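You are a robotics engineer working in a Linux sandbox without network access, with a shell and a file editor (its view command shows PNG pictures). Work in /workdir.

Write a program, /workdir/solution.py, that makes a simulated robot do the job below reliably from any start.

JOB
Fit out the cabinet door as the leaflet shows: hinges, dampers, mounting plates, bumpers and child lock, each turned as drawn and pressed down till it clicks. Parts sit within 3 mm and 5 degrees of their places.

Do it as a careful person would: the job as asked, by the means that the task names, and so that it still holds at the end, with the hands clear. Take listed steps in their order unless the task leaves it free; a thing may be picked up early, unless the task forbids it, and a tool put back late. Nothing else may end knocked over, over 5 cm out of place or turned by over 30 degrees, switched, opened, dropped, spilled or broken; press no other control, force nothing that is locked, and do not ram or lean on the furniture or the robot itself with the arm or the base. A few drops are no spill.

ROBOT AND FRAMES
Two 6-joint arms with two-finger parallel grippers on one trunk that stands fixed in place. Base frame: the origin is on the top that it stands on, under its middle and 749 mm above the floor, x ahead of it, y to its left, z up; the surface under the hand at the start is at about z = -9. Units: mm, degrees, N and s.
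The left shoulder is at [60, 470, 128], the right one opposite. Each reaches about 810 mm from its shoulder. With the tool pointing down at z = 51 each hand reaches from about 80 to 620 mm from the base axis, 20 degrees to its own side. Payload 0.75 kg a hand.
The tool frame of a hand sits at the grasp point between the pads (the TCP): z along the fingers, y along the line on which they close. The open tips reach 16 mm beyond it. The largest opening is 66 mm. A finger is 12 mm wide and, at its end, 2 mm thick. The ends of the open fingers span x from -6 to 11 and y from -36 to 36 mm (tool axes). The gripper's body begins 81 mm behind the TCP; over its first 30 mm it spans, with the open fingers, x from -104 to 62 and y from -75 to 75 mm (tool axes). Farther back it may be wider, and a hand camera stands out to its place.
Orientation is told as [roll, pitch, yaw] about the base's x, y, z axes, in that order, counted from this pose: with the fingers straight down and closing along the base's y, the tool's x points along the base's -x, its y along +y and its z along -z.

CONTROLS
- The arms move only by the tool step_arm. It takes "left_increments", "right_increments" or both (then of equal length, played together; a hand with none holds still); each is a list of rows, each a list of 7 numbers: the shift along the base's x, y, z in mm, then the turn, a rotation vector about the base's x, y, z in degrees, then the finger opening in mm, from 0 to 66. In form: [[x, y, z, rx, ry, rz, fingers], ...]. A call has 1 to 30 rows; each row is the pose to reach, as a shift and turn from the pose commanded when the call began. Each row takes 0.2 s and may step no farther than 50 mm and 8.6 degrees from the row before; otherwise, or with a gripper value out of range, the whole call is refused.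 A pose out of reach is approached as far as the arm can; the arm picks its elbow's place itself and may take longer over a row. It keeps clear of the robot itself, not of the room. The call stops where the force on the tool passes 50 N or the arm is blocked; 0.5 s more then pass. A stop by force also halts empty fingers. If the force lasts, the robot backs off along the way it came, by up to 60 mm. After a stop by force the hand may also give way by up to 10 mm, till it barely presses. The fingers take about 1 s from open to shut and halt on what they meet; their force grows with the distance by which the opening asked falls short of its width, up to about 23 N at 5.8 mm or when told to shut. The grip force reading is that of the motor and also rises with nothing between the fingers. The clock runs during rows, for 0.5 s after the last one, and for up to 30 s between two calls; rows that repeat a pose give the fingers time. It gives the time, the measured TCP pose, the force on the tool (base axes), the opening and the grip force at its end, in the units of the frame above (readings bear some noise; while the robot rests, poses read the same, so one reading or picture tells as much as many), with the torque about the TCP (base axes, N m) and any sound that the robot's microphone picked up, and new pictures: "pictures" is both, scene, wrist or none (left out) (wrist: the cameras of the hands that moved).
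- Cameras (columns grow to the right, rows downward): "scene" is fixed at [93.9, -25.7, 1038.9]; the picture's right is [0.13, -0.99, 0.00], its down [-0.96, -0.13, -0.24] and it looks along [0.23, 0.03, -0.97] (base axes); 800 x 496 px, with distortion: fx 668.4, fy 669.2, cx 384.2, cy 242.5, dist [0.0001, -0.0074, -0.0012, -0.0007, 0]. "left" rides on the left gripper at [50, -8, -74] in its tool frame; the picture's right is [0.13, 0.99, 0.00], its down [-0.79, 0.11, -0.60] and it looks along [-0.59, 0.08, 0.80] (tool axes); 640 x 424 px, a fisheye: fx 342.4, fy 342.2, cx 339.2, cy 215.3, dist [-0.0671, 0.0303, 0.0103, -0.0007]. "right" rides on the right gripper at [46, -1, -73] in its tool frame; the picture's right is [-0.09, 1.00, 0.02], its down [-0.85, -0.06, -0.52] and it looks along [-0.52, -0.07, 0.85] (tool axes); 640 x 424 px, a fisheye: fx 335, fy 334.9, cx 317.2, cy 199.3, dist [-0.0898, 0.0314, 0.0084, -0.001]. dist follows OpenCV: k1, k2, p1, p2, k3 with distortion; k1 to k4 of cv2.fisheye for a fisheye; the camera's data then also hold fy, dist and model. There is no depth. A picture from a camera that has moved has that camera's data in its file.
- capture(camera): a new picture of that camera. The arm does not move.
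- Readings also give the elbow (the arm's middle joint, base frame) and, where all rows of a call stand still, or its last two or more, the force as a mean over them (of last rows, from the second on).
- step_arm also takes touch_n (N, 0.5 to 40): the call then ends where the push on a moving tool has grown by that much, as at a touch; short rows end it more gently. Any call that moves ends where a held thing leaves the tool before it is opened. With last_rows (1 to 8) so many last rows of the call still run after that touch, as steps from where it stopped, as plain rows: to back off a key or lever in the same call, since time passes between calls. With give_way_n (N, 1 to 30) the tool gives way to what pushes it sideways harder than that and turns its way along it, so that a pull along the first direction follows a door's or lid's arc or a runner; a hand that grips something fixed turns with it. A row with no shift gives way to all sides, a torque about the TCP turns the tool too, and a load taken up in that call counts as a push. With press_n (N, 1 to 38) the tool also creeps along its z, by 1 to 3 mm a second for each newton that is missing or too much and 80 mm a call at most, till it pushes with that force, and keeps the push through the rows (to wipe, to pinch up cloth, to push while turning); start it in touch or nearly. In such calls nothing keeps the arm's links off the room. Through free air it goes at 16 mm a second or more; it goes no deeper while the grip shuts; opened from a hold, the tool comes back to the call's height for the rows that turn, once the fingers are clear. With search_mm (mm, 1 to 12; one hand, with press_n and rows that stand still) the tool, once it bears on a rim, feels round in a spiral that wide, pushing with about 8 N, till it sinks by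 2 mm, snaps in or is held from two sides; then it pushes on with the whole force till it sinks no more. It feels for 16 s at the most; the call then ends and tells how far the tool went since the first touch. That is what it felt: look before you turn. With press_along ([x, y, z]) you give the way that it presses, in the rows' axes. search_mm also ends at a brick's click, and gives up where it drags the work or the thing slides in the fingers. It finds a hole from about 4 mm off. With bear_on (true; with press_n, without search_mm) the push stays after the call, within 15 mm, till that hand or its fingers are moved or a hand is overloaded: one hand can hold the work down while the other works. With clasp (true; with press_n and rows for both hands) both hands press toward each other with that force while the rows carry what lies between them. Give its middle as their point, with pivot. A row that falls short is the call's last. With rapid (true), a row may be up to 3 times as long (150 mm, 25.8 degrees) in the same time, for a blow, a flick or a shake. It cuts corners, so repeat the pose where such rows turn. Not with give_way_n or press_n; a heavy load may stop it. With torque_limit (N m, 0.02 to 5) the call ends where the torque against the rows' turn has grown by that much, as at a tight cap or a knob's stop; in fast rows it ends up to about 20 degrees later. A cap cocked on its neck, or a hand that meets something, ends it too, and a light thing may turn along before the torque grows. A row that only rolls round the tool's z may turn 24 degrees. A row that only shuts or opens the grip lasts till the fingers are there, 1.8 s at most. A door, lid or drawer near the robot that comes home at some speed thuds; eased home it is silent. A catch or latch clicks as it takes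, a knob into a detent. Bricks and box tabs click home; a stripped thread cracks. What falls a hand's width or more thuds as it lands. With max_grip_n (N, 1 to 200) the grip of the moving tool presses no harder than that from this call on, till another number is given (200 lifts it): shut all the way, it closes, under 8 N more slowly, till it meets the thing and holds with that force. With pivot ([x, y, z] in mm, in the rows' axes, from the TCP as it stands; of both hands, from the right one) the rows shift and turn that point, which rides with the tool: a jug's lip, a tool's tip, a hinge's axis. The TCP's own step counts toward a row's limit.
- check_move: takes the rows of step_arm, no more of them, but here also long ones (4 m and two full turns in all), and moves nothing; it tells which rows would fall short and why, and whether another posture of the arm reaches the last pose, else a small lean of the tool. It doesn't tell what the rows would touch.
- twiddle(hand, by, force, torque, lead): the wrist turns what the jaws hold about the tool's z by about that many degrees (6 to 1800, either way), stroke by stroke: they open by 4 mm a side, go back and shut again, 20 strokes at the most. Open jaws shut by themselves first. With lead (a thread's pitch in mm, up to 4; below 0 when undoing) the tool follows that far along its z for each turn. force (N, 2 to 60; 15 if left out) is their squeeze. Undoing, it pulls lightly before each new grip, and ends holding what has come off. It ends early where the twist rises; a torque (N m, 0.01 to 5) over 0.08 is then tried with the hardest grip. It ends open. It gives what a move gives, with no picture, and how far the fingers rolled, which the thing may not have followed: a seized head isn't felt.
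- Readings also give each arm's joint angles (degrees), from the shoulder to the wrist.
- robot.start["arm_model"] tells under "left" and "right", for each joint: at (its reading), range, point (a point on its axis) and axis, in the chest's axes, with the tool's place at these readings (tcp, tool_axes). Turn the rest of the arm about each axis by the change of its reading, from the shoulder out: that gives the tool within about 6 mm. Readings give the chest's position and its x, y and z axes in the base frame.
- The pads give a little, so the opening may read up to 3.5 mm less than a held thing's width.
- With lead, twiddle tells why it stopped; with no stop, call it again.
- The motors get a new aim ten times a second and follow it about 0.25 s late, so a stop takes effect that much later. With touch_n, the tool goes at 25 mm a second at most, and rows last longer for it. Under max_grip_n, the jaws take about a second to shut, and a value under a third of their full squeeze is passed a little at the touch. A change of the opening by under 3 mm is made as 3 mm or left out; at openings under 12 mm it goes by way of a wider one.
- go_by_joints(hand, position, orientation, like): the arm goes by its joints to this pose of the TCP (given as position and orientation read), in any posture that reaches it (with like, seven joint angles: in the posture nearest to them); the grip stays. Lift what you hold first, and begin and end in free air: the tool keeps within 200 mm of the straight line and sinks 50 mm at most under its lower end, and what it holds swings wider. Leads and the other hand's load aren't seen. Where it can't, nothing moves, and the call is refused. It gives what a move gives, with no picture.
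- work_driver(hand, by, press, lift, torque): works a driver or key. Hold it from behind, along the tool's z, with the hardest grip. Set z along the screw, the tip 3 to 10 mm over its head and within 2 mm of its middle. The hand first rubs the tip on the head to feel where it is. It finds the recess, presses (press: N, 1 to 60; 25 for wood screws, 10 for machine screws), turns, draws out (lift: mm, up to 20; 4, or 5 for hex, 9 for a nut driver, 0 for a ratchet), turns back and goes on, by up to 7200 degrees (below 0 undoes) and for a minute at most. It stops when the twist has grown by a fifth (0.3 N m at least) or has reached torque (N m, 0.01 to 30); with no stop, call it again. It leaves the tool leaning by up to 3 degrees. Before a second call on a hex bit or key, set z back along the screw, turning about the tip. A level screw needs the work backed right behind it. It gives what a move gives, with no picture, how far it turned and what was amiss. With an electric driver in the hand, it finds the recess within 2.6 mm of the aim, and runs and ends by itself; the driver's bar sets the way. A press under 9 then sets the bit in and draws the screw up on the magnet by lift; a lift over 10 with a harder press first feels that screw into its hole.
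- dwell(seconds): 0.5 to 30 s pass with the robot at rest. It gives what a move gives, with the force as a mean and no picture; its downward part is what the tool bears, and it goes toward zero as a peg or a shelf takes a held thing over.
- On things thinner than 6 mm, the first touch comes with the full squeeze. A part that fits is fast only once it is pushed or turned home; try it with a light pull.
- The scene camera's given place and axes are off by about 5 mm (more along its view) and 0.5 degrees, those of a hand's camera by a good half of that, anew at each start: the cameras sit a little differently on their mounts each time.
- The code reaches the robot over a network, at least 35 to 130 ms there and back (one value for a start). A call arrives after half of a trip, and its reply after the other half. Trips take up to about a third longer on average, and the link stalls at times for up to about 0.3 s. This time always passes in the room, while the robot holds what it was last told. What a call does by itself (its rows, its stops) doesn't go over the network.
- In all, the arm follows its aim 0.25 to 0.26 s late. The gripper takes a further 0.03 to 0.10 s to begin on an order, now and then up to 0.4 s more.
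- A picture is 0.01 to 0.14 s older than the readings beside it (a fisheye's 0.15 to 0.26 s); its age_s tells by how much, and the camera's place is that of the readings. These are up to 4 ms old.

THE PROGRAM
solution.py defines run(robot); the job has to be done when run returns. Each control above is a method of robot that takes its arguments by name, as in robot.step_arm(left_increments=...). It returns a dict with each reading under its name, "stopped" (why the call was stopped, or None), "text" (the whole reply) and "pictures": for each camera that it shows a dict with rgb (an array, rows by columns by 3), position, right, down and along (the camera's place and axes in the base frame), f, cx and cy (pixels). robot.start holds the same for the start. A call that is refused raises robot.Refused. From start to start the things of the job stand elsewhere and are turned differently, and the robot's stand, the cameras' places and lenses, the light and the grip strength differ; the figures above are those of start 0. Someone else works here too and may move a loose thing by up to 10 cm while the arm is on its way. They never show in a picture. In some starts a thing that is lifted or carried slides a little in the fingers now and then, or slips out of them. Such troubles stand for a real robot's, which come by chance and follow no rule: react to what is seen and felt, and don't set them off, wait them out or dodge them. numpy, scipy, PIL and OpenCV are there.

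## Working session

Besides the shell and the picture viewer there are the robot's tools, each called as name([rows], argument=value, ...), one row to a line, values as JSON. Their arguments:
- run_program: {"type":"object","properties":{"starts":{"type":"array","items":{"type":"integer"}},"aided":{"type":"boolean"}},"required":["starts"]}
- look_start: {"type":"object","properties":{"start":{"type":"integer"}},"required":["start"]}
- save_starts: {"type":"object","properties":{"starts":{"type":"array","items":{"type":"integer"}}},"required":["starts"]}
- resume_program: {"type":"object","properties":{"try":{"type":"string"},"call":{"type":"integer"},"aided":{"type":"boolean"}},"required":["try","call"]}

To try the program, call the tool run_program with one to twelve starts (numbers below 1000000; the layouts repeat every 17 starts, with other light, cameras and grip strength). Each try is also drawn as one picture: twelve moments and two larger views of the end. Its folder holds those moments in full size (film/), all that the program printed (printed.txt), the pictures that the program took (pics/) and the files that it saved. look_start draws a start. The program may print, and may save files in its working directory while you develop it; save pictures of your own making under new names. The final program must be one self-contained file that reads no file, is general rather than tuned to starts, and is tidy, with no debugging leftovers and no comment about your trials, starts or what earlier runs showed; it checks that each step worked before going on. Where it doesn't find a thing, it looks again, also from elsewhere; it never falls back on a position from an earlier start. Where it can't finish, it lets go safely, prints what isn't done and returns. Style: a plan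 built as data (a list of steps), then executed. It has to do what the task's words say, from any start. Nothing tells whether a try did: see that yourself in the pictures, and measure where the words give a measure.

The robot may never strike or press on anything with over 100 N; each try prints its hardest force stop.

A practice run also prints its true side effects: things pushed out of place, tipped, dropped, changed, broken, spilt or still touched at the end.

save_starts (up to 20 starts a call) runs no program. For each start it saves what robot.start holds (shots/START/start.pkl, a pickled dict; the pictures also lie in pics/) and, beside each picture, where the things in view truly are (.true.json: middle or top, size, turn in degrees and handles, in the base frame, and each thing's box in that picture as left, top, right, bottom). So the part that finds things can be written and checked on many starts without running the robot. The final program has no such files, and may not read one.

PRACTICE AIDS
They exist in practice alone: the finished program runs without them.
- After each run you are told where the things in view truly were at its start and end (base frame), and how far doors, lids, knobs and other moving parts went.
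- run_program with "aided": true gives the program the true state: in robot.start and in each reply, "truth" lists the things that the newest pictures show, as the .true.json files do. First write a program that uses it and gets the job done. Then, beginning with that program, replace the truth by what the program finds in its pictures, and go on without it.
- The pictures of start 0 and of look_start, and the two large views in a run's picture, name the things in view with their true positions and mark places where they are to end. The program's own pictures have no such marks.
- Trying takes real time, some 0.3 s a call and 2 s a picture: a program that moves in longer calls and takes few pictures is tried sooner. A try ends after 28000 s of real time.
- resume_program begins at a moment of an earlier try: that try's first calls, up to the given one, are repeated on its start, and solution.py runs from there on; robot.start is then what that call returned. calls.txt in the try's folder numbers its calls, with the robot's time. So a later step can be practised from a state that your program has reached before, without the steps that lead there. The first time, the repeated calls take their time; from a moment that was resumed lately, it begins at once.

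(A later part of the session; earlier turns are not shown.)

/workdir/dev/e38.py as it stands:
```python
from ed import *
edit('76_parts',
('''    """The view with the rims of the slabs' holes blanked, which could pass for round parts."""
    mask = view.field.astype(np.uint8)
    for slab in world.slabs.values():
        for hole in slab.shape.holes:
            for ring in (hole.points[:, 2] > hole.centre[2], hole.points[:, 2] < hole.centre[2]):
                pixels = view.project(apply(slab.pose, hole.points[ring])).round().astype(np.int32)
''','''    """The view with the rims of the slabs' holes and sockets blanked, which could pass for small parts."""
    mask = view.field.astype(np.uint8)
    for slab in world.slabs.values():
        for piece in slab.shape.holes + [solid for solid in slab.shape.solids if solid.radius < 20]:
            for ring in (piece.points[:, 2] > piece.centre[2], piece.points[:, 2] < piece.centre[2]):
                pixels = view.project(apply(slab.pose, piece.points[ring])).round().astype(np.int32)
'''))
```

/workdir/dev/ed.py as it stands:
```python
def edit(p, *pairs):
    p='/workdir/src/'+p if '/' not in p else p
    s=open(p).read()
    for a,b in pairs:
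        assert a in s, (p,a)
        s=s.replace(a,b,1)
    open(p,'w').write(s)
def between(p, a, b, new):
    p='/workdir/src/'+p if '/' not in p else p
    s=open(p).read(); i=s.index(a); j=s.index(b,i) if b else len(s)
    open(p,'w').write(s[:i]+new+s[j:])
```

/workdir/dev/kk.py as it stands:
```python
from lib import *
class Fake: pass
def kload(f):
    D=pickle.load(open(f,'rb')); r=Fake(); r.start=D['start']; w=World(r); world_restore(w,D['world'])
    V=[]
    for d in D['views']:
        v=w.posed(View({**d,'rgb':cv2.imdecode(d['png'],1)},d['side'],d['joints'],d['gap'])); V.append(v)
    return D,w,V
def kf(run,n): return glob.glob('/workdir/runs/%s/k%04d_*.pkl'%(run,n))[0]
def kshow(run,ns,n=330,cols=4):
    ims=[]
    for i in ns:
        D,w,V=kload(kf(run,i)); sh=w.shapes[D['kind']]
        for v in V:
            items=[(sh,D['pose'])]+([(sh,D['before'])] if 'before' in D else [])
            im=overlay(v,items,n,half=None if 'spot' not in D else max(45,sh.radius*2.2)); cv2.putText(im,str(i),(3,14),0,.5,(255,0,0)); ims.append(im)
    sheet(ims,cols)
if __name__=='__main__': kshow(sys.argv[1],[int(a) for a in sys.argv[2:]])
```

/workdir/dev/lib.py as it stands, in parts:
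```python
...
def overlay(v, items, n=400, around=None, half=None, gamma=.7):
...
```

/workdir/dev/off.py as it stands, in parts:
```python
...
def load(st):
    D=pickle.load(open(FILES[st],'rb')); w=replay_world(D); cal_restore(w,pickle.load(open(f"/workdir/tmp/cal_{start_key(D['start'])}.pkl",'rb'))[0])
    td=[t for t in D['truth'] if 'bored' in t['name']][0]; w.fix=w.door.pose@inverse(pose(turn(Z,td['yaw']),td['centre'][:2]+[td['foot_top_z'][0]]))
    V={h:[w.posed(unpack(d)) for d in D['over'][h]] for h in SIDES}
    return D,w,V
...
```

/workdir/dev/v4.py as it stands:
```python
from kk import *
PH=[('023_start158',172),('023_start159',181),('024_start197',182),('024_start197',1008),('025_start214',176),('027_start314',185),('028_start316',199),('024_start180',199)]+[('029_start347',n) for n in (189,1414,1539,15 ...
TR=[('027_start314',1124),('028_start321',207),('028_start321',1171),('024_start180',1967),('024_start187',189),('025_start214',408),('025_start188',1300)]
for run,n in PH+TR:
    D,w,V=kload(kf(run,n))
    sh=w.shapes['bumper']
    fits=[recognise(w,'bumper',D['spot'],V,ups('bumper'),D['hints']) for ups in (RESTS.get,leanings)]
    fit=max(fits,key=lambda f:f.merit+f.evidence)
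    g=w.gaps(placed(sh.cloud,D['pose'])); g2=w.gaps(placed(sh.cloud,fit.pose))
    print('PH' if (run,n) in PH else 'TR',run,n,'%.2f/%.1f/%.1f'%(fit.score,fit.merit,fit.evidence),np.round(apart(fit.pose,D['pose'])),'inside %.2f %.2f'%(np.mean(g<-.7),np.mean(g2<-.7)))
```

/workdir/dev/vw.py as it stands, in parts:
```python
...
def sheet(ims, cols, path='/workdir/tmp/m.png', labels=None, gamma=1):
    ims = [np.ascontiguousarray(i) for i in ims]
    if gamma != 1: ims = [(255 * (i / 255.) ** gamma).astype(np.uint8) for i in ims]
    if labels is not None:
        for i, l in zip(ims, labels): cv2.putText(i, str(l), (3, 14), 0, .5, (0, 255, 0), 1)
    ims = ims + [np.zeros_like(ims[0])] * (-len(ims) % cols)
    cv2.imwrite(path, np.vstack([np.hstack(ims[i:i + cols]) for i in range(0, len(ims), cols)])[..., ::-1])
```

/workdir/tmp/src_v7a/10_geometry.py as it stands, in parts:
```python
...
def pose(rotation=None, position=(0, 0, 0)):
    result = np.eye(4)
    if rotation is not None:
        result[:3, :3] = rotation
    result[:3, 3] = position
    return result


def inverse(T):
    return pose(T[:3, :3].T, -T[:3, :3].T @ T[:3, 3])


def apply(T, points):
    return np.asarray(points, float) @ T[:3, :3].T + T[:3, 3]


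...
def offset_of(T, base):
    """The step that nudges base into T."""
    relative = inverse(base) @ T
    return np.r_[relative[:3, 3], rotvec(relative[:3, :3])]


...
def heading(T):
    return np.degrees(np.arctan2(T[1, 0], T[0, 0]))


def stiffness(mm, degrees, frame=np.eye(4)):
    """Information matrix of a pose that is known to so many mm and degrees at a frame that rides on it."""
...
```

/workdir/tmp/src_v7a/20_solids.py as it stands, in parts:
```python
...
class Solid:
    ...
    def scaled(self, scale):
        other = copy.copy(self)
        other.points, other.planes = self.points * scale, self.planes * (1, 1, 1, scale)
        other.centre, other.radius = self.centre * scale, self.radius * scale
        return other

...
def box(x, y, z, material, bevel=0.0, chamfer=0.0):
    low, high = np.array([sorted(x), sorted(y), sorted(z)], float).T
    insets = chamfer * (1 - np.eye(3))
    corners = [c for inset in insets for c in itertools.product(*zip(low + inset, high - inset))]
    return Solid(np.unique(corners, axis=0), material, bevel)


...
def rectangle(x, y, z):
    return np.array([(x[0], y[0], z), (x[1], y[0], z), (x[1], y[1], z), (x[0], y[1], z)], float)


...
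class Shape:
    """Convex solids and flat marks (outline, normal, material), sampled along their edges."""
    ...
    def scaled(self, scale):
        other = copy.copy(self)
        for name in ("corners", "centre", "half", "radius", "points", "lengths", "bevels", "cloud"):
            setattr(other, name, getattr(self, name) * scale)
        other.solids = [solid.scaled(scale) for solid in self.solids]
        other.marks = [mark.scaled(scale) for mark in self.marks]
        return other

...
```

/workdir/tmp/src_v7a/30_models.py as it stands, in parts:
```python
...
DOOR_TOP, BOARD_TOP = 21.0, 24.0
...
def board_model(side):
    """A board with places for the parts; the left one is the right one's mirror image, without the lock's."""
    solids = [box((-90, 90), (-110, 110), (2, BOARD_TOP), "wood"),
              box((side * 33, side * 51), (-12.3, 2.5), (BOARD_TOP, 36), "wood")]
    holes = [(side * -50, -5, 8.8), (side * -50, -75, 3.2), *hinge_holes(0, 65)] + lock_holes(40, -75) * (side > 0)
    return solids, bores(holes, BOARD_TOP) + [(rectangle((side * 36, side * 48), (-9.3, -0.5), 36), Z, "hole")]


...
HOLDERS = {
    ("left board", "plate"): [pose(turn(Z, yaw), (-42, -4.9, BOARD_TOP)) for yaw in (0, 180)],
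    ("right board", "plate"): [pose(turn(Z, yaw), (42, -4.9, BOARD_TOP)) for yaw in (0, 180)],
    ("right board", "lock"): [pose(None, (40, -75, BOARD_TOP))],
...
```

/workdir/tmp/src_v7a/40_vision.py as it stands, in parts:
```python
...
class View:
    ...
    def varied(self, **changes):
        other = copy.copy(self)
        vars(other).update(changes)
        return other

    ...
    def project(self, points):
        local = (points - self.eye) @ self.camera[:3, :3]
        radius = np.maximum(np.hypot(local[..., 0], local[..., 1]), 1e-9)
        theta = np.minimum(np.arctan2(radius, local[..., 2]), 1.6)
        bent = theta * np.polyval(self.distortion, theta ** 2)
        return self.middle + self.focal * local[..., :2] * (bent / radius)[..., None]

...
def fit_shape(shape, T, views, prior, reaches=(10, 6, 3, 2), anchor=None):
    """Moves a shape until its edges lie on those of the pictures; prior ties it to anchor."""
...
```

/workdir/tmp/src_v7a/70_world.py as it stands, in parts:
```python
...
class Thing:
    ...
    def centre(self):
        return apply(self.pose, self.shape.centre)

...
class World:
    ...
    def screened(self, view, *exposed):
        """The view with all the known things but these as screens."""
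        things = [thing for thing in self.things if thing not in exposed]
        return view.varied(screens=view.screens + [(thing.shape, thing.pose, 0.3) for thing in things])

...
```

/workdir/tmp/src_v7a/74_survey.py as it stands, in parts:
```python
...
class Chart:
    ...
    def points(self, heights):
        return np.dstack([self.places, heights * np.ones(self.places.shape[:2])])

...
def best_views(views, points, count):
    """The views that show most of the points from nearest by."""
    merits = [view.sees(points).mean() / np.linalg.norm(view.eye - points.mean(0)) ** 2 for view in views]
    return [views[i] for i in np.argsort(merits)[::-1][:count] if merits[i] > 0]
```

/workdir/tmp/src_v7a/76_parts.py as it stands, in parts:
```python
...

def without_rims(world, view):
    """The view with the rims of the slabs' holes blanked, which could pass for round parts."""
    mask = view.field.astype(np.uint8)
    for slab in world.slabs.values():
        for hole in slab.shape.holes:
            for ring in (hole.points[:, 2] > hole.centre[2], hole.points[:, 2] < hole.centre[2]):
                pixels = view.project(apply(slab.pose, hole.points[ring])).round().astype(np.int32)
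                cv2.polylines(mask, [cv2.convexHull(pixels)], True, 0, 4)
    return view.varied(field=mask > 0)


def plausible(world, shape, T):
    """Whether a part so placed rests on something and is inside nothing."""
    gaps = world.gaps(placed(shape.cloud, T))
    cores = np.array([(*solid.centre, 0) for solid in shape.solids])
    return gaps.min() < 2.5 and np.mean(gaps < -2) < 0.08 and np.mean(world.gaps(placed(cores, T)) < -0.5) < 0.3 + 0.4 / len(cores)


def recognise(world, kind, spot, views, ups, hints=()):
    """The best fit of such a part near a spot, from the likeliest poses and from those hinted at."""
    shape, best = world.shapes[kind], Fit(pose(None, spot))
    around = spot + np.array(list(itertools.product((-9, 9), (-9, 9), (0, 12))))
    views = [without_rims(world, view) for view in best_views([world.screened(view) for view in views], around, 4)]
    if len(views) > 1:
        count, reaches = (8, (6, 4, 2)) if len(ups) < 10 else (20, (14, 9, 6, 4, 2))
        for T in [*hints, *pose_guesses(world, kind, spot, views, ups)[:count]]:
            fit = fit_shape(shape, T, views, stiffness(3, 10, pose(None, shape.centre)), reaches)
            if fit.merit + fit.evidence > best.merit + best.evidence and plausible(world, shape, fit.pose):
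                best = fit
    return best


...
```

```bash
cd /workdir/dev && export OMP_NUM_THREADS=1 OPENBLAS_NUM_THREADS=1 && sed -i "s/'76_parts'/'76_parts.py'/" e38.py && python3 e38.py && python3 v4.py; ../lg 028_start321 | awk '$2>=1165 && $2<1300'
```

```text
PH 023_start158 172 0.50/3.7/5.7 [ 3. 23.] inside 0.06 0.12
PH 023_start159 181 0.38/1.6/3.0 [ 9. 24.] inside 0.10 0.00
PH 024_start197 182 0.48/2.8/3.4 [8. 7.] inside 0.04 0.11
PH 024_start197 1008 0.48/3.3/3.7 [1. 8.] inside 0.05 0.06
PH 025_start214 176 0.52/4.5/5.3 [ 4. 23.] inside 0.10 0.06
PH 027_start314 185 0.57/9.2/10.7 [ 2. 18.] inside 0.06 0.08
PH 028_start316 199 0.42/1.6/1.9 [ 2. 10.] inside 0.15 0.13
PH 024_start180 199 0.41/1.4/2.6 [  7. 178.] inside 0.30 0.12
PH 029_start347 189 0.47/3.7/4.5 [0. 2.] inside 0.09 0.10
PH 029_start347 1414 0.51/4.7/6.6 [ 4. 33.] inside 0.08 0.12
PH 029_start347 1539 0.51/6.9/6.7 [ 2. 12.] inside 0.05 0.10
PH 029_start347 1552 0.46/3.9/6.5 [  5. 109.] inside 0.04 0.14
PH 029_start347 1573 0.46/3.7/6.0 [1. 3.] inside 0.10 0.06
PH 029_start347 1593 0.42/2.6/4.6 [0. 2.] inside 0.08 0.06
TR 027_start314 1124 0.56/7.8/7.5 [0. 7.] inside 0.02 0.02
TR 028_start321 207 0.48/6.4/7.2 [0. 1.] inside 0.13 0.14
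TR 028_start321 1171 0.43/5.7/8.7 [0. 1.] inside 0.11 0.11
TR 024_start180 1967 0.37/2.0/10.1 [0. 1.] inside 0.00 0.00
TR 024_start187 189 0.39/4.6/11.5 [0. 3.] inside 0.00 0.00
TR 025_start214 408 0.37/2.4/9.9 [0. 1.] inside 0.00 0.00
TR 025_start188 1300 0.51/10.5/13.7 [0. 1.] inside 0.00 0.00
1728 1171 examine [405 -225 15.] bumper 4 2 0.44/5/9 up [-0.1 1 0 ] off [-0.7 1.8 9.9 -9.6 174.7 -32.7] 
1728 1171 plan R15 (405,-234)up+0+1+0 t26 o4 c4.1 > (342,20)up+0+1+0 t0 o7 c0.6 | R15 t49v o7 c2.3 > SEAT t39^ o7 c0.9 
1756 1178 pick 0.38/1 [0.1 -0.3 0 0 0 -0.6] 
1764 1185 at [-0.5 -0.4 -0.9 -0.1 0.1 -0.1] [9.2 4.6 -2.5] 
1765 1186 shut [-0.6 -0.4 -1.7 -0.3 -0.1 -0.1] [9.1 4.2 -0.5] gap 13.0/14.8 
1768 1189 load 0.48/4 [1.1 0.2 -2.5 0 1.5 0 ] gap 12.7 {still 0.35/0}
1768 1189 release R14 > (342,20)up+0+1+0 t29 o4 c1.5 | R15 t49v o7 c2.5 > SEAT t39^ o7 c0.9 
1781 1194 load 0.46/3 gap 12.7 
1784 1197 load 0.47/3 gap 12.7 
1792 1205 down [0.1 0.7 -1.4] [0.1 1.8 6.6] clicks 0 
1821 1222 examine [342 21 14.] bumper 4 1 0.59/26/32 up [0 1 -0.] off [-0.6 1.5 10.7 4.7 178.6 -1.9] 
1821 1222 plan L15 (341,10)up+0-1+0 t51v o7 c2.9 > SEAT t40^ o7 c1.1 
1834 1229 pick 0.63/9 [0 0.3 0 0 0 -0.1] 
1841 1236 at [-1.6 0 0.4 0.1 0.1 0.6] [-5.5 5.3 2.4] 
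1842 1237 shut [-1.3 0.1 0.8 0 0.1 0.6] [-5.1 5.7 2.7] gap 13.3/14.8 
1846 1240 load 0.59/6 [0.3 0 0.1 0.1 0.2 0.1] gap 13.3 {still 0.49/4}
1846 1240 release L14 > SEAT t40^ o7 c2.3 
1856 1244 load 0.55/5 gap 13.3 
1860 1247 load 0.59/6 gap 13.3 
1867 1255 gauge [-0.4 -1.3 0.1] sight -0.98 [-0.2 0.3 4.9] 
1875 1263 tap [0 0.] [-0.2 0.6 -2.6] [0.1 0 -0.2] [-1.3 1.3 3.2] 
1877 1265 down [-0.1 1.1 1.1] [-1.9 2.4 5 ] clicks 0 {3:5.0(-0.0,0.3) 3:1.1(-0.2,1.0)}
1911 1283 examine [248 -126 16.] bumper 4 1 0.79/36/35 up [0 0 1.] off [0.3 -0.8 -0.2 -1.1 -0.5 12.3] 
1925 1296 press right tilt 0 [0 -0.5 0.6] [-0.2 1.2 5.1] clicks 1 {<heard: snap> 2:0.6}
1927 1298 ===== fit the child lock 
```

```bash
cd /workdir/dev && export OMP_NUM_THREADS=1 OPENBLAS_NUM_THREADS=1 && cat > e39.py <<'E'
from ed import *
between('76_parts.py','def without_rims','def plausible','''def without_decoys(world, view):
    """The view with the rims of the slabs' holes and the boards' sockets blanked, which could pass for small parts."""
    mask = view.field.astype(np.uint8)

    def outline(points):
        return cv2.convexHull(view.project(points).round().astype(np.int32))

    for slab in world.slabs.values():
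        for hole in slab.shape.holes:
            for ring in (hole.points[:, 2] > hole.centre[2], hole.points[:, 2] < hole.centre[2]):
                cv2.polylines(mask, [outline(apply(slab.pose, hole.points[ring]))], True, 0, 4)
        for socket in (solid for solid in slab.shape.solids if solid.radius < 20):
            cv2.fillConvexPoly(mask, outline(apply(slab.pose, socket.points + np.sign(socket.points - socket.centre))), 0)
    return view.varied(field=mask > 0)


''')
edit('76_parts.py',('without_rims(world, view) for','without_decoys(world, view) for'))
E
python3 e39.py && python3 v4.py; cat > v5.py <<'E'
from kk import *
import lib
# plates near sockets: survey + examine, with and without the blanking
old={}; exec(''.join(open(f).read() for f in sorted(glob.glob('../tmp/src_v7a/*.py'))),old)
for run in sorted(glob.glob('../runs/02[78]_*')):
    run=run.split('/')[-1]
    ks=sorted(glob.glob('../runs/%s/k*_examine.pkl'%run))
    S=sorted(glob.glob('../runs/%s/k*_survey.pkl'%run))[0]
    Ds,ws,Vs=kload(S)
    for f in ks:
        D=pickle.load(open(f,'rb'))
        if D['kind']!='plate' or not D['hints']: continue
        if min(np.linalg.norm((apply(s.pose,s.shape.solids[1].centre)-D['spot'])[:2]) for s in ws.slabs.values() if s.kind!='door')>35: continue
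        D,w,V=kload(f); sh=w.shapes['plate']; o=[]
        for ww,VV in ((ws,Vs),(w,V)):
            B=best_views([ww.screened(v) for v in VV],D['spot']+np.array(list(itertools.product((-9, 9), (-9, 9), (0, 12)))),4)
            for fn in (old['without_rims'],without_decoys):
                fit=fit_shape(sh,D['pose'],[fn(ww,v) for v in B],stiffness(3,10,pose(None,sh.centre)),(6,4,2)); o.append('%.2f/%d/%d'%(fit.score,fit.merit,fit.evidence))
        print(run,f[-17:-12],D['pose'][2,:3].round(1),*o)
E
python3 v5.py
```

```text
PH 023_start158 172 0.60/3.5/5.3 [2. 3.] inside 0.06 0.08
PH 023_start159 181 0.45/3.3/5.1 [11. 19.] inside 0.10 0.00
PH 024_start197 182 0.63/3.2/4.1 [ 4. 26.] inside 0.04 0.10
PH 024_start197 1008 0.56/3.3/3.8 [2. 9.] inside 0.05 0.06
PH 025_start214 176 0.61/4.5/4.5 [ 2. 24.] inside 0.10 0.05
PH 027_start314 185 0.69/10.1/12.1 [ 2. 17.] inside 0.06 0.06
PH 028_start316 199 0.00/0.0/0.0 [13. 97.] inside 0.15 0.16
PH 024_start180 199 0.52/2.7/4.4 [  5. 178.] inside 0.30 0.08
PH 029_start347 189 0.63/5.5/6.0 [1. 7.] inside 0.09 0.10
PH 029_start347 1414 0.68/5.3/5.4 [1. 8.] inside 0.08 0.09
PH 029_start347 1539 0.64/6.3/6.8 [ 2. 12.] inside 0.05 0.10
PH 029_start347 1552 0.56/6.6/8.0 [ 4. 17.] inside 0.04 0.13
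PH 029_start347 1573 0.58/5.6/7.6 [2. 8.] inside 0.10 0.05
PH 029_start347 1593 0.56/6.6/7.9 [ 8. 27.] inside 0.08 0.15
TR 027_start314 1124 0.56/7.8/7.5 [0. 7.] inside 0.02 0.02
TR 028_start321 207 0.48/6.4/7.2 [0. 1.] inside 0.13 0.14
TR 028_start321 1171 0.43/5.7/8.7 [0. 1.] inside 0.11 0.11
TR 024_start180 1967 0.37/2.0/10.1 [0. 1.] inside 0.00 0.00
TR 024_start187 189 0.39/4.6/11.5 [0. 3.] inside 0.00 0.00
TR 025_start214 408 0.37/2.4/9.9 [0. 1.] inside 0.00 0.00
TR 025_start188 1300 0.51/10.5/13.7 [0. 1.] inside 0.00 0.00
027_start308 k0757 [0. 0. 1.] 0.57/44/57 0.57/44/57 0.56/74/102 0.56/73/101
027_start308 k0853 [-0.  0.  1.] 0.52/29/40 0.52/26/35 0.59/76/97 0.59/63/80
027_start309 k0683 [0. 0. 1.] 0.56/44/59 0.56/44/59 0.52/66/101 0.52/65/100
027_start309 k1050 [0. 0. 1.] 0.52/37/56 0.52/37/56 0.52/63/97 0.52/63/97
027_start310 k0874 [-0. -0.  1.] 0.47/27/38 0.48/27/38 0.52/51/77 0.52/50/76
027_start310 k0975 [-0.  0.  1.] 0.56/31/40 0.57/29/37 0.58/65/88 0.59/59/78
027_start311 k0683 [ 0. -0.  1.] 0.51/29/45 0.51/30/45 0.52/71/105 0.52/71/105
027_start311 k0776 [-0. -0.  1.] 0.54/38/52 0.55/39/52 0.60/83/102 0.60/80/98
027_start312 k0747 [0. 0. 1.] 0.50/29/47 0.50/27/44 0.48/45/73 0.49/42/66
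027_start312 k0850 [0. 0. 1.] 0.48/31/51 0.48/31/50 0.52/64/97 0.52/62/94
027_start312 k0913 [ 0.  -0.2  1. ] 0.21/-26/-28 0.22/-23/-25 0.51/49/74 0.53/49/72
027_start313 k0732 [0. 0. 1.] 0.57/43/54 0.57/40/50 0.56/71/102 0.56/67/96
027_start313 k0832 [0. 0. 1.] 0.52/37/52 0.52/35/50 0.54/72/106 0.55/71/105
027_start314 k0617 [0. 0. 1.] 0.47/26/42 0.47/26/42 0.51/61/95 0.51/61/95
027_start314 k0757 [ 0. -0.  1.] 0.53/27/38 0.53/27/38 0.54/57/79 0.54/56/78
027_start315 k0780 [0. 0. 1.] 0.57/49/64 0.57/46/60 0.55/67/96 0.55/64/91
027_start315 k0888 [ 0. -0.  1.] 0.50/30/44 0.50/27/40 0.53/60/81 0.53/51/70
028_start316 k0682 [0. 0. 1.] 0.52/31/44 0.52/31/44 0.55/63/90 0.55/62/89
028_start316 k0776 [-0.  0.  1.] 0.53/34/49 0.53/29/42 0.53/55/81 0.54/49/71
028_start317 k0782 [-0.  0.  1.] 0.54/34/47 0.54/34/47 0.54/67/102 0.54/65/100
028_start317 k0874 [ 0. -0.  1.] 0.47/26/44 0.47/25/43 0.53/63/89 0.53/61/87
028_start318 k0674 [0. 0. 1.] 0.54/43/58 0.56/42/54 0.54/64/100 0.56/58/88
028_start318 k0797 [ 0. -0.  1.] 0.55/41/52 0.56/41/52 0.59/80/100 0.59/77/95
028_start319 k0796 [0. 0. 1.] 0.49/32/48 0.50/33/49 0.54/74/104 0.55/74/104
028_start319 k0895 [0. 0. 1.] 0.54/43/61 0.54/43/60 0.56/82/112 0.56/80/110
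028_start320 k0641 [0. 0. 1.] 0.55/34/46 0.57/32/42 0.55/61/87 0.55/54/78
028_start320 k0734 [0. 0. 1.] 0.57/46/55 0.57/46/55 0.60/81/104 0.60/81/104
028_start321 k0836 [ 0. -0.  1.] 0.51/29/41 0.51/25/36 0.57/74/101 0.57/66/90
028_start321 k0944 [0. 0. 1.] 0.52/31/41 0.53/29/37 0.55/64/87 0.55/56/75
028_start322 k0638 [-0.  0.  1.] 0.55/37/53 0.55/37/53 0.57/77/103 0.57/77/103
028_start322 k0844 [0. 0. 1.] 0.52/33/46 0.52/33/46 0.50/54/85 0.50/54/85
028_start324 k0624 [0. 0. 1.] 0.49/22/35 0.49/22/34 0.53/57/78 0.54/53/73
028_start324 k0719 [-0.  0.  1.] 0.53/35/51 0.53/35/51 0.54/67/96 0.54/65/94
```

```bash
cd /workdir/dev && export OMP_NUM_THREADS=1 && python3 - <<'E'
from kk import *
ims=[]
for run,n in [('027_start314',185),('029_start347',1552),('028_start316',199)]:
    D,w,V=kload(kf(run,n)); sh=w.shapes['bumper']
    for v in V:
        ims.append(overlay(v,[(sh,D['pose'])]+[(s.shape,s.pose) for s in w.slabs.values()],330,half=90))
sheet(ims,4)
E
```

```text
(no output)
```

View /workdir/tmp/m.png

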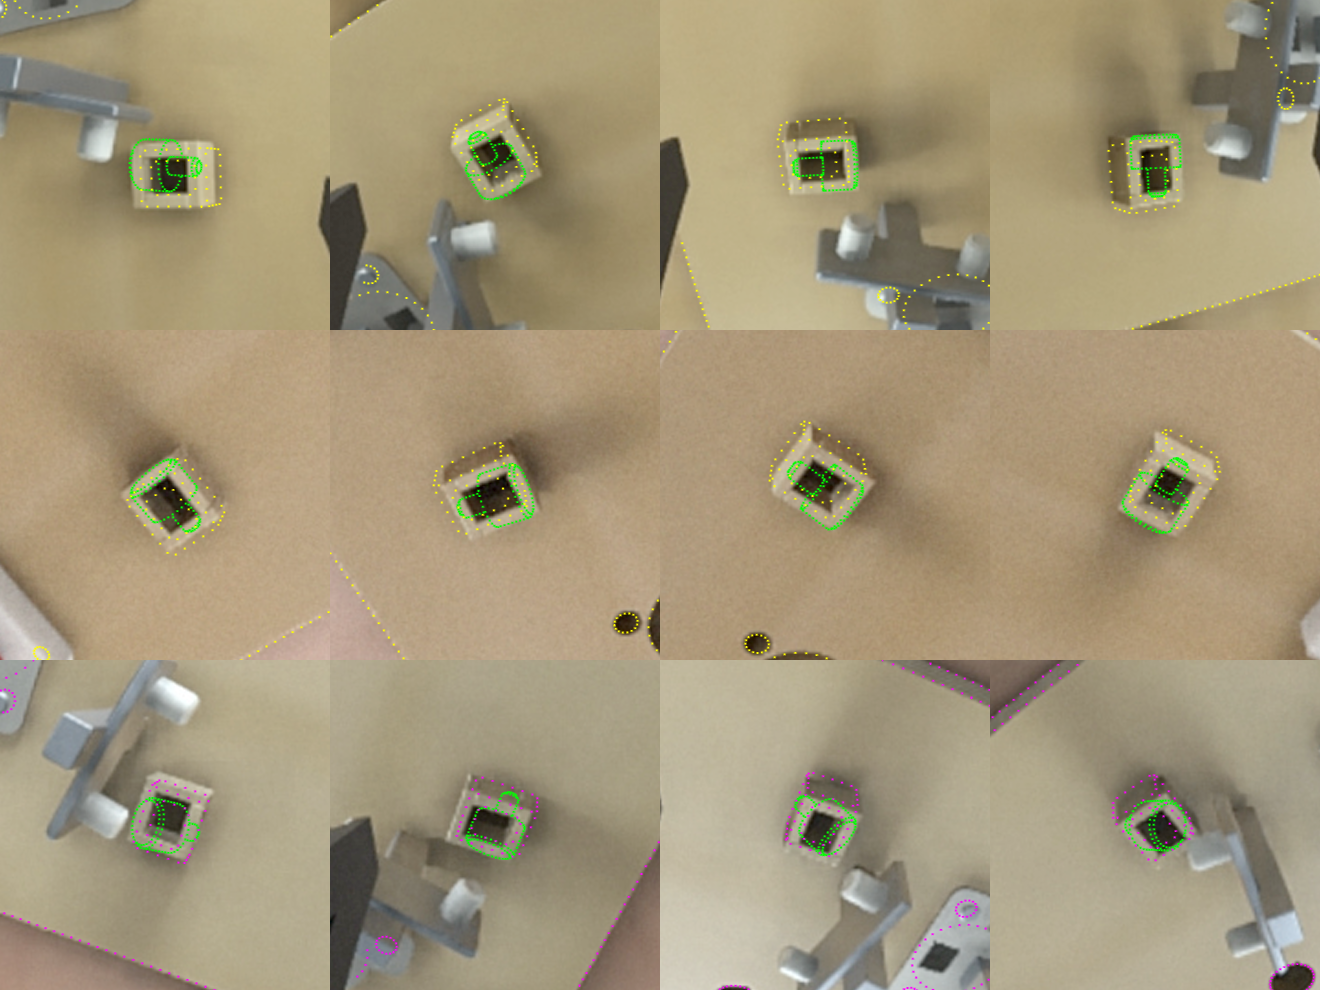

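```bash
cd /workdir/dev && export OMP_NUM_THREADS=1 && cat > v6.py <<'E'
from kk import *
L=[('023_start158',172),('023_start159',181),('024_start197',1008),('025_start214',176),('027_start314',185),('028_start316',199)]+[('029_start347',n) for n in (189,1414,1539,1552)]
for run,n in L:
    D,w,V=kload(kf(run,n))
    b=min((s for s in w.slabs.values() if s.kind!='door'),key=lambda s:np.linalg.norm(s.centre-D['spot'])); side=1 if 'right' in b.kind else -1
    res=[]
    for h in np.arange(34,50,1.):
        sh=Shape([box((side*33,side*51),(-12.3,2.5),(BOARD_TOP,h),'wood')],[(rectangle((side*36,side*48),(-9.3,-.5),h),Z,'hole')],1).scaled(w.scale)
        fit=fit_shape(sh,b.pose,V,stiffness((.7,.7,.02),.02),(3,2)); res.append((round(fit.score,2),h,offset_of(fit.pose,b.pose)[:2].round(1)))
    print(run,n,b.kind,max(res,key=lambda r:r[0]),[r[0] for r in res])
E
python3 v6.py | sed 's/np.float64//g'; grep -c HOLDER ../runs/02[3-9]*/log.txt | grep -v ':0'
```

```text
023_start158 172 right board ((0.39), (38.0), array([-1.2,  0. ])) [(0.31), (0.3), (0.31), (0.29), (0.39), (0.39), (0.37), (0.31), (0.29), (0.26), (0.25), (0.24), (0.22), (0.19), (0.22), (0.23)]
023_start159 181 right board ((0.49), (38.0), array([-1.3,  0.1])) [(0.33), (0.34), (0.34), (0.36), (0.49), (0.44), (0.4), (0.38), (0.37), (0.37), (0.35), (0.38), (0.34), (0.29), (0.27), (0.26)]
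024_start197 1008 right board ((0.53), (37.0), array([-1.3,  0.7])) [(0.39), (0.42), (0.49), (0.53), (0.49), (0.38), (0.34), (0.35), (0.44), (0.47), (0.44), (0.39), (0.36), (0.35), (0.34), (0.33)]
025_start214 176 right board ((0.35), (40.0), array([-1.4,  0.4])) [(0.3), (0.3), (0.3), (0.29), (0.26), (0.31), (0.35), (0.35), (0.35), (0.34), (0.3), (0.26), (0.24), (0.23), (0.21), (0.19)]
027_start314 185 right board ((0.52), (38.0), array([-1.6,  0. ])) [(0.32), (0.32), (0.34), (0.37), (0.52), (0.48), (0.42), (0.37), (0.38), (0.39), (0.36), (0.29), (0.23), (0.25), (0.26), (0.25)]
028_start316 199 left board ((0.43), (38.0), array([1.1, 0.6])) [(0.38), (0.35), (0.39), (0.41), (0.43), (0.38), (0.37), (0.37), (0.36), (0.33), (0.32), (0.32), (0.3), (0.28), (0.25), (0.23)]
029_start347 189 right board ((0.37), (40.0), array([-1.1,  0.1])) [(0.3), (0.31), (0.32), (0.34), (0.32), (0.32), (0.37), (0.34), (0.32), (0.31), (0.29), (0.28), (0.27), (0.26), (0.25), (0.24)]
029_start347 1414 right board ((0.46), (38.0), array([-1.4,  0.8])) [(0.29), (0.31), (0.35), (0.36), (0.46), (0.42), (0.4), (0.39), (0.39), (0.38), (0.29), (0.3), (0.3), (0.28), (0.25), (0.23)]
029_start347 1539 right board ((0.32), (34.0), array([-0.7, -0.5])) [(0.32), (0.26), (0.29), (0.31), (0.29), (0.27), (0.27), (0.24), (0.23), (0.24), (0.23), (0.2), (0.18), (0.18), (0.18), (0.16)]
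029_start347 1552 right board ((0.36), (40.0), array([-1. , -0.3])) [(0.3), (0.3), (0.3), (0.33), (0.27), (0.32), (0.36), (0.34), (0.32), (0.26), (0.23), (0.23), (0.23), (0.22), (0.21), (0.19)]
../runs/023_start159/log.txt:2
../runs/023_start166/log.txt:2
../runs/025_start193/log.txt:2
../runs/027_start312/log.txt:2
```

```bash
cd /workdir/dev && export OMP_NUM_THREADS=1 && cat > v6.py <<'E'
from kk import *
L=[('023_start158',172),('023_start159',181),('024_start197',1008),('025_start214',176),('027_start314',185),('028_start316',199)]+[('029_start347',n) for n in (189,1414,1539,1552)]
ims=[]
for run,n in L:
    D,w,V=kload(kf(run,n))
    b=min((s for s in w.slabs.values() if s.kind!='door'),key=lambda s:np.linalg.norm(s.centre-D['spot'])); side=1 if 'right' in b.kind else -1
    res=[]
    for h,cx,a,c in itertools.product((38,40,42),(40,42),(9,9.6),(7.4,8.3)):
        sh=Shape([box((side*(cx-a),side*(cx+a)),(-5-c,-5+c),(BOARD_TOP,h),'wood')],[(rectangle((side*(cx-a+3),side*(cx+a-3)),(-2-c,-8+c),h),Z,'hole')],1).scaled(w.scale)
        fit=fit_shape(sh,b.pose,V,stiffness((1,1,.5),.02),(4,3,2)); res.append((round(fit.score,2),h,cx,a,c,offset_of(fit.pose,b.pose)[:3].round(1),sh,fit.pose))
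    r=max(res,key=lambda r:r[0]); print(run,n,b.kind,r[:6],[ (p.kind,(apply(inverse(b.pose),p.pose[:3,3])/w.scale).round(1)) for p in w.parts if p.kind in('plate',) and np.linalg.norm(p.centre-D['spot'])<90])
    if n in (185,1552,199): ims+=[overlay(v,[r[6:]],300,half=50) for v in V]
sheet(ims,4)
# plates standing at start, in board frame
for f in sorted(glob.glob('../runs/02[78]_*/k0*_survey.pkl')):
    if int(f[-15:-11])>220: continue
    D=pickle.load(open(f,'rb')); S=D['world']
E
python3 v6.py | sed 's/np.float64//g'; python3 - <<'E'
from kk import *
for run in sorted(glob.glob('../runs/02[78]_*')):
    f=sorted(glob.glob(run+'/k*_pick.pkl'))[0]; S=pickle.load(open(f,'rb'))['world']; o=[]
    for k,T in S['slabs'].values():
        if k=='door': continue
        for kind,P,c in S['parts']:
            R=inverse(T)@P; p=R[:3,3]/S['scale']
            if kind in('plate','damper') and np.hypot(abs(p[0])-41,p[1]+5)<35: o.append('%s %s %s %.0f'%(k[0],kind[0],p.round(1),heading(R)))
    print(run[-3:],*o,sep=' | ')
E
```

```text
023_start158 172 right board ((0.55), 38, 40, 9, 8.3, array([-0. ,  1.1, -1.7])) [('plate', array([35.8, 16.8, 23.7]))]
023_start159 181 right board ((0.59), 38, 40, 9, 8.3, array([ 0.1,  1. , -1.6])) [('plate', array([27.8, 14. , 23.8]))]
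024_start197 1008 right board ((0.62), 38, 40, 9, 8.3, array([ 0.4,  0.9, -1.4])) []
025_start214 176 right board ((0.48), 38, 40, 9, 7.4, array([-0.2,  1. , -1.6])) [('plate', array([61.5,  1.5, 23.5]))]
027_start314 185 right board ((0.68), 38, 40, 9, 8.3, array([ 0. ,  0.8, -1.1])) [('plate', array([19. , 21.2, 23.7]))]
028_start316 199 left board ((0.62), 38, 40, 9, 8.3, array([-0.2,  0.8, -1.1])) [('plate', array([-21.4,  15.4,  24.2]))]
029_start347 189 right board ((0.56), 38, 40, 9, 8.3, array([-0.4,  1.2, -1.8])) [('plate', array([16.4,  8.3, 24. ]))]
029_start347 1414 right board ((0.58), 38, 40, 9, 8.3, array([-0.2,  1.1, -1.6])) []
029_start347 1539 right board ((0.56), 38, 40, 9, 8.3, array([-0.6,  1.1, -1.3])) []
029_start347 1552 right board ((0.6), 38, 40, 9, 8.3, array([-0.1,  1.2, -1.4])) []
308 | r p [37.6 19.3 23.3] -178 | l p [-55.6 -14.   23.9] -6
309 | l p [-34.8  23.3  24.4] 154 | r p [29.9 19.8 23.5] -169
310 | l p [-52.4  17.9  23.8] -176 | r p [62.1 -9.5 23.7] 163
311 | l p [-28.8  15.7  23.9] 160 | r p [36.4 16.6 24.1] 174
312 | l p [-57.9  -7.8  23.4] 159 | r p [27.  14.2 24.1] -178
313 | r p [16.3  8.3 23.7] -171 | r d [-51.7  -4.7  23.4] -103 | l p [-46.9 -17.7  24.2] 180
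314 | r p [19.  21.2 23.7] 165 | l p [-32.3  28.5  23.5] 161
315 | l p [-57.9  11.1  23.7] 174 | r p [55.8 -3.7 23.9] 167
316 | r p [61.2  1.9 23.7] -164 | l p [-21.4  15.4  24.2] 167
317 | l p [-25.7  17.8  23.8] -170 | r p [ 9.6  5.1 23.8] -168
318 | r p [48.5 10.5 23.4] 176 | l p [-24.8  -9.2  24.3] -178 | l d [49.1 -5.2 23.6] -160
319 | l p [-23.3  17.1  24.2] 172 | r p [24.7 14.8 23.7] -178
320 | r p [38.7 29.9 24.4] 174 | l p [-57.1   4.3  23.4] 176 | l d [50.2 -6.8 24. ] 21
321 | l p [-58.9   2.7  24. ] 166 | r p [56.7 -1.4 24. ] -166
322 | l p [-46.2  24.3  23.8] 179 | r p [23.6 23.9 23.6] -165
324 | l p [-41.9  19.6  23.9] 178 | r p [19.5  1.7 23.4] -173 | r d [-50.4  -6.9  23.4] -27
```

View /workdir/tmp/m.png

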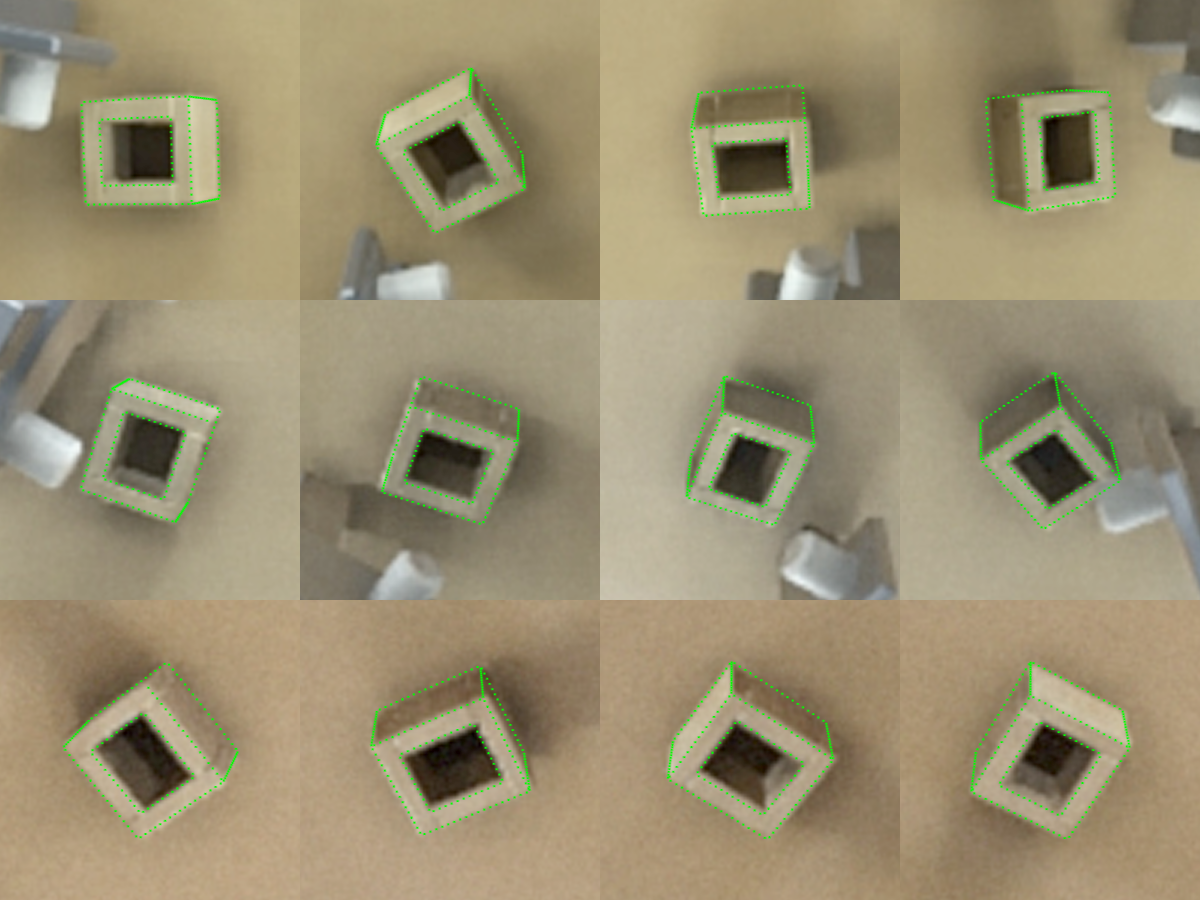

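```bash
cd /workdir/dev && export OMP_NUM_THREADS=1 && cat > v6.py <<'E'
from kk import *
L=[('023_start159',181),('024_start197',1008),('027_start314',185),('028_start316',199)]+[('029_start347',n) for n in (1414,1552)]
tot={}
for run,n in L:
    D,w,V=kload(kf(run,n))
    b=min((s for s in w.slabs.values() if s.kind!='door'),key=lambda s:np.linalg.norm(s.centre-D['spot'])); side=1 if 'right' in b.kind else -1
    for h,a,c,t in itertools.product((35.5,36,37),(9,9.3),(7.8,8.1),(2.8,3,3.3)):
        sh=Shape([box((side*(40-a),side*(40+a)),(-4-c,-4+c),(BOARD_TOP,h),'wood')],[(rectangle((side*(40-a+t),side*(40+a-t)),(-4-c+t,-4+c-t),h),Z,'hole')],1).scaled(w.scale)
        fit=fit_shape(sh,b.pose,V,stiffness((1,1,.02),.02),(3,2)); tot.setdefault((h,a,c,t),[]).append(np.r_[fit.score,offset_of(fit.pose,b.pose)[:3]*[side,1,1]])
for k in sorted(tot,key=lambda k:-np.mean(tot[k],0)[0])[:6]: print(k,np.mean(tot[k],0).round(3))
E
python3 v6.py
```

```text
(36, 9.3, 8.1, 3.3) [ 0.69  0.07 -0.03  0.01]
(37, 9.3, 8.1, 3.3) [ 0.67  0.14 -0.14 -0.01]
(37, 9, 8.1, 3.3) [ 0.65  0.23 -0.14 -0.01]
(36, 9, 8.1, 3.3) [ 0.65  0.1  -0.03  0.01]
(35.5, 9.3, 8.1, 3.3) [0.65 0.02 0.04 0.02]
(36, 9.3, 8.1, 3) [ 0.65  0.04 -0.01  0.01]
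```

```bash
cd /workdir/dev && export OMP_NUM_THREADS=1 OPENBLAS_NUM_THREADS=1 && cat > e40.py <<'E'
from ed import *
edit('30_models.py',('box((side * 33, side * 51), (-12.3, 2.5), (BOARD_TOP, 36), "wood")','box((side * 30.7, side * 49.3), (-12.1, 4.1), (BOARD_TOP, 36), "wood")'),
('rectangle((side * 36, side * 48), (-9.3, -0.5), 36)','rectangle((side * 34, side * 46), (-8.8, 0.8), 36)'),
('(-42, -4.9, BOARD_TOP)','(-40, -4, BOARD_TOP)'),('(42, -4.9, BOARD_TOP)','(40, -4, BOARD_TOP)'))
E
python3 e40.py; python3 v4.py;  ../lg 027_start312 | grep -A14 "plan.*HOLDER"
```

```text
PH 023_start158 172 0.00/0.0/0.0 [ 13. 178.] inside 0.09 0.17
PH 023_start159 181 0.51/3.7/5.8 [ 9. 35.] inside 0.14 0.05
PH 024_start197 182 0.39/0.5/0.9 [  3. 100.] inside 0.14 0.06
PH 024_start197 1008 0.32/0.2/0.9 [ 1. 12.] inside 0.13 0.13
PH 025_start214 176 0.00/0.0/0.0 [ 12. 178.] inside 0.13 0.19
PH 027_start314 185 0.00/0.0/0.0 [ 14. 179.] inside 0.25 0.13
PH 028_start316 199 0.33/0.2/1.3 [  3. 120.] inside 0.16 0.06
PH 024_start180 199 0.00/0.0/0.0 [11.  9.] inside 0.30 0.16
PH 029_start347 189 0.00/0.0/0.0 [ 15. 176.] inside 0.18 0.14
PH 029_start347 1414 0.22/0.1/0.3 [ 6. 61.] inside 0.13 0.27
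PH 029_start347 1539 0.32/0.3/0.3 [ 3. 92.] inside 0.14 0.20
PH 029_start347 1552 0.32/-0.1/1.0 [  7. 168.] inside 0.25 0.18
PH 029_start347 1573 0.32/0.1/1.1 [  8. 174.] inside 0.18 0.17
PH 029_start347 1593 0.27/-0.2/0.5 [ 8. 92.] inside 0.25 0.15
TR 027_start314 1124 0.56/7.8/7.5 [0. 7.] inside 0.02 0.02
TR 028_start321 207 0.48/6.4/7.2 [0. 1.] inside 0.13 0.14
TR 028_start321 1171 0.43/5.7/8.7 [0. 1.] inside 0.11 0.11
TR 024_start180 1967 0.37/2.0/10.1 [0. 1.] inside 0.00 0.00
TR 024_start187 189 0.39/4.6/11.5 [0. 3.] inside 0.00 0.00
TR 025_start214 408 0.37/2.4/9.9 [0. 1.] inside 0.00 0.00
TR 025_start188 1300 0.51/10.5/13.7 [0. 1.] inside 0.00 0.00
1246 850 plan R7 (414,-220)up+0+0+1 t10^ o7 c0.2 > HOLDER t10^ o7 c0.3 | R11 t39^ o7 c1.0 > SEAT t39^ o7 c1.3 
1261 858 pick 0.60/21 [0.3 -0.1 0 0.1 0.1 0.1] 
1268 865 at [-0.4 0.2 0.8 -0.1 -0.1 0 ] [1.2 -0.3 3.4] 
1270 866 shut [-0.8 -0.4 1.5 0.1 -0.1 0.2] [-1 -2.2 4.4] gap 7.0/7.5 
1273 869 load 0.70/25 [0.4 -0.1 0.2 0.1 -0.1 0.1] gap 7.0 {still 0.60/18}
1273 869 release R8 > HOLDER t9^ o7 c0.3 | R11 t39^ o7 c1.0 > SEAT t39^ o7 c1.3 
1282 873 load 0.62/19 [-0.3 0 -0.2 0.6 0.7 0.7] gap 7.0 
1286 877 load 0.57/15 gap 7.0 
1293 885 gauge [1.1 0.1 -0.3] sight -0.97 [1.8 2 12.9] 
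1300 893 tap [0 0.] [-0.4 1.3 -3.5] [0.1 0.1 -0.1] [0 1.4 2.6] 
1304 898 down [-0.8 1.6 1.9] [-0.3 0.3 2.7] clicks 0 {0:6.9(-1.0,-0.0) 0:5.0(-0.8,-0.2) 0:3.5(-1.1,-0.1) 0:2.2(-1.0,-0.2) 3:1.9(-1.0,-0.2)}
1325 913 examine [403 -235 45.] plate 4 2 0.52/50/75 up [0 -0.2 1 ] off [0 -0.5 -0.9 -10.6 -0.3 -0.3] 
1325 913 plan R11 (395,-235)up+0+0+1 t29^ o7 c0.6 > SEAT t39^ o7 c1.2 
1348 921 pick 0.60/23 [-0.3 -0.1 0 0.2 0.4 0.5] 
1354 928 at [0.8 0.5 -0.6 0.1 0.1 0.3] [-4 -3.7 1.2] 
```

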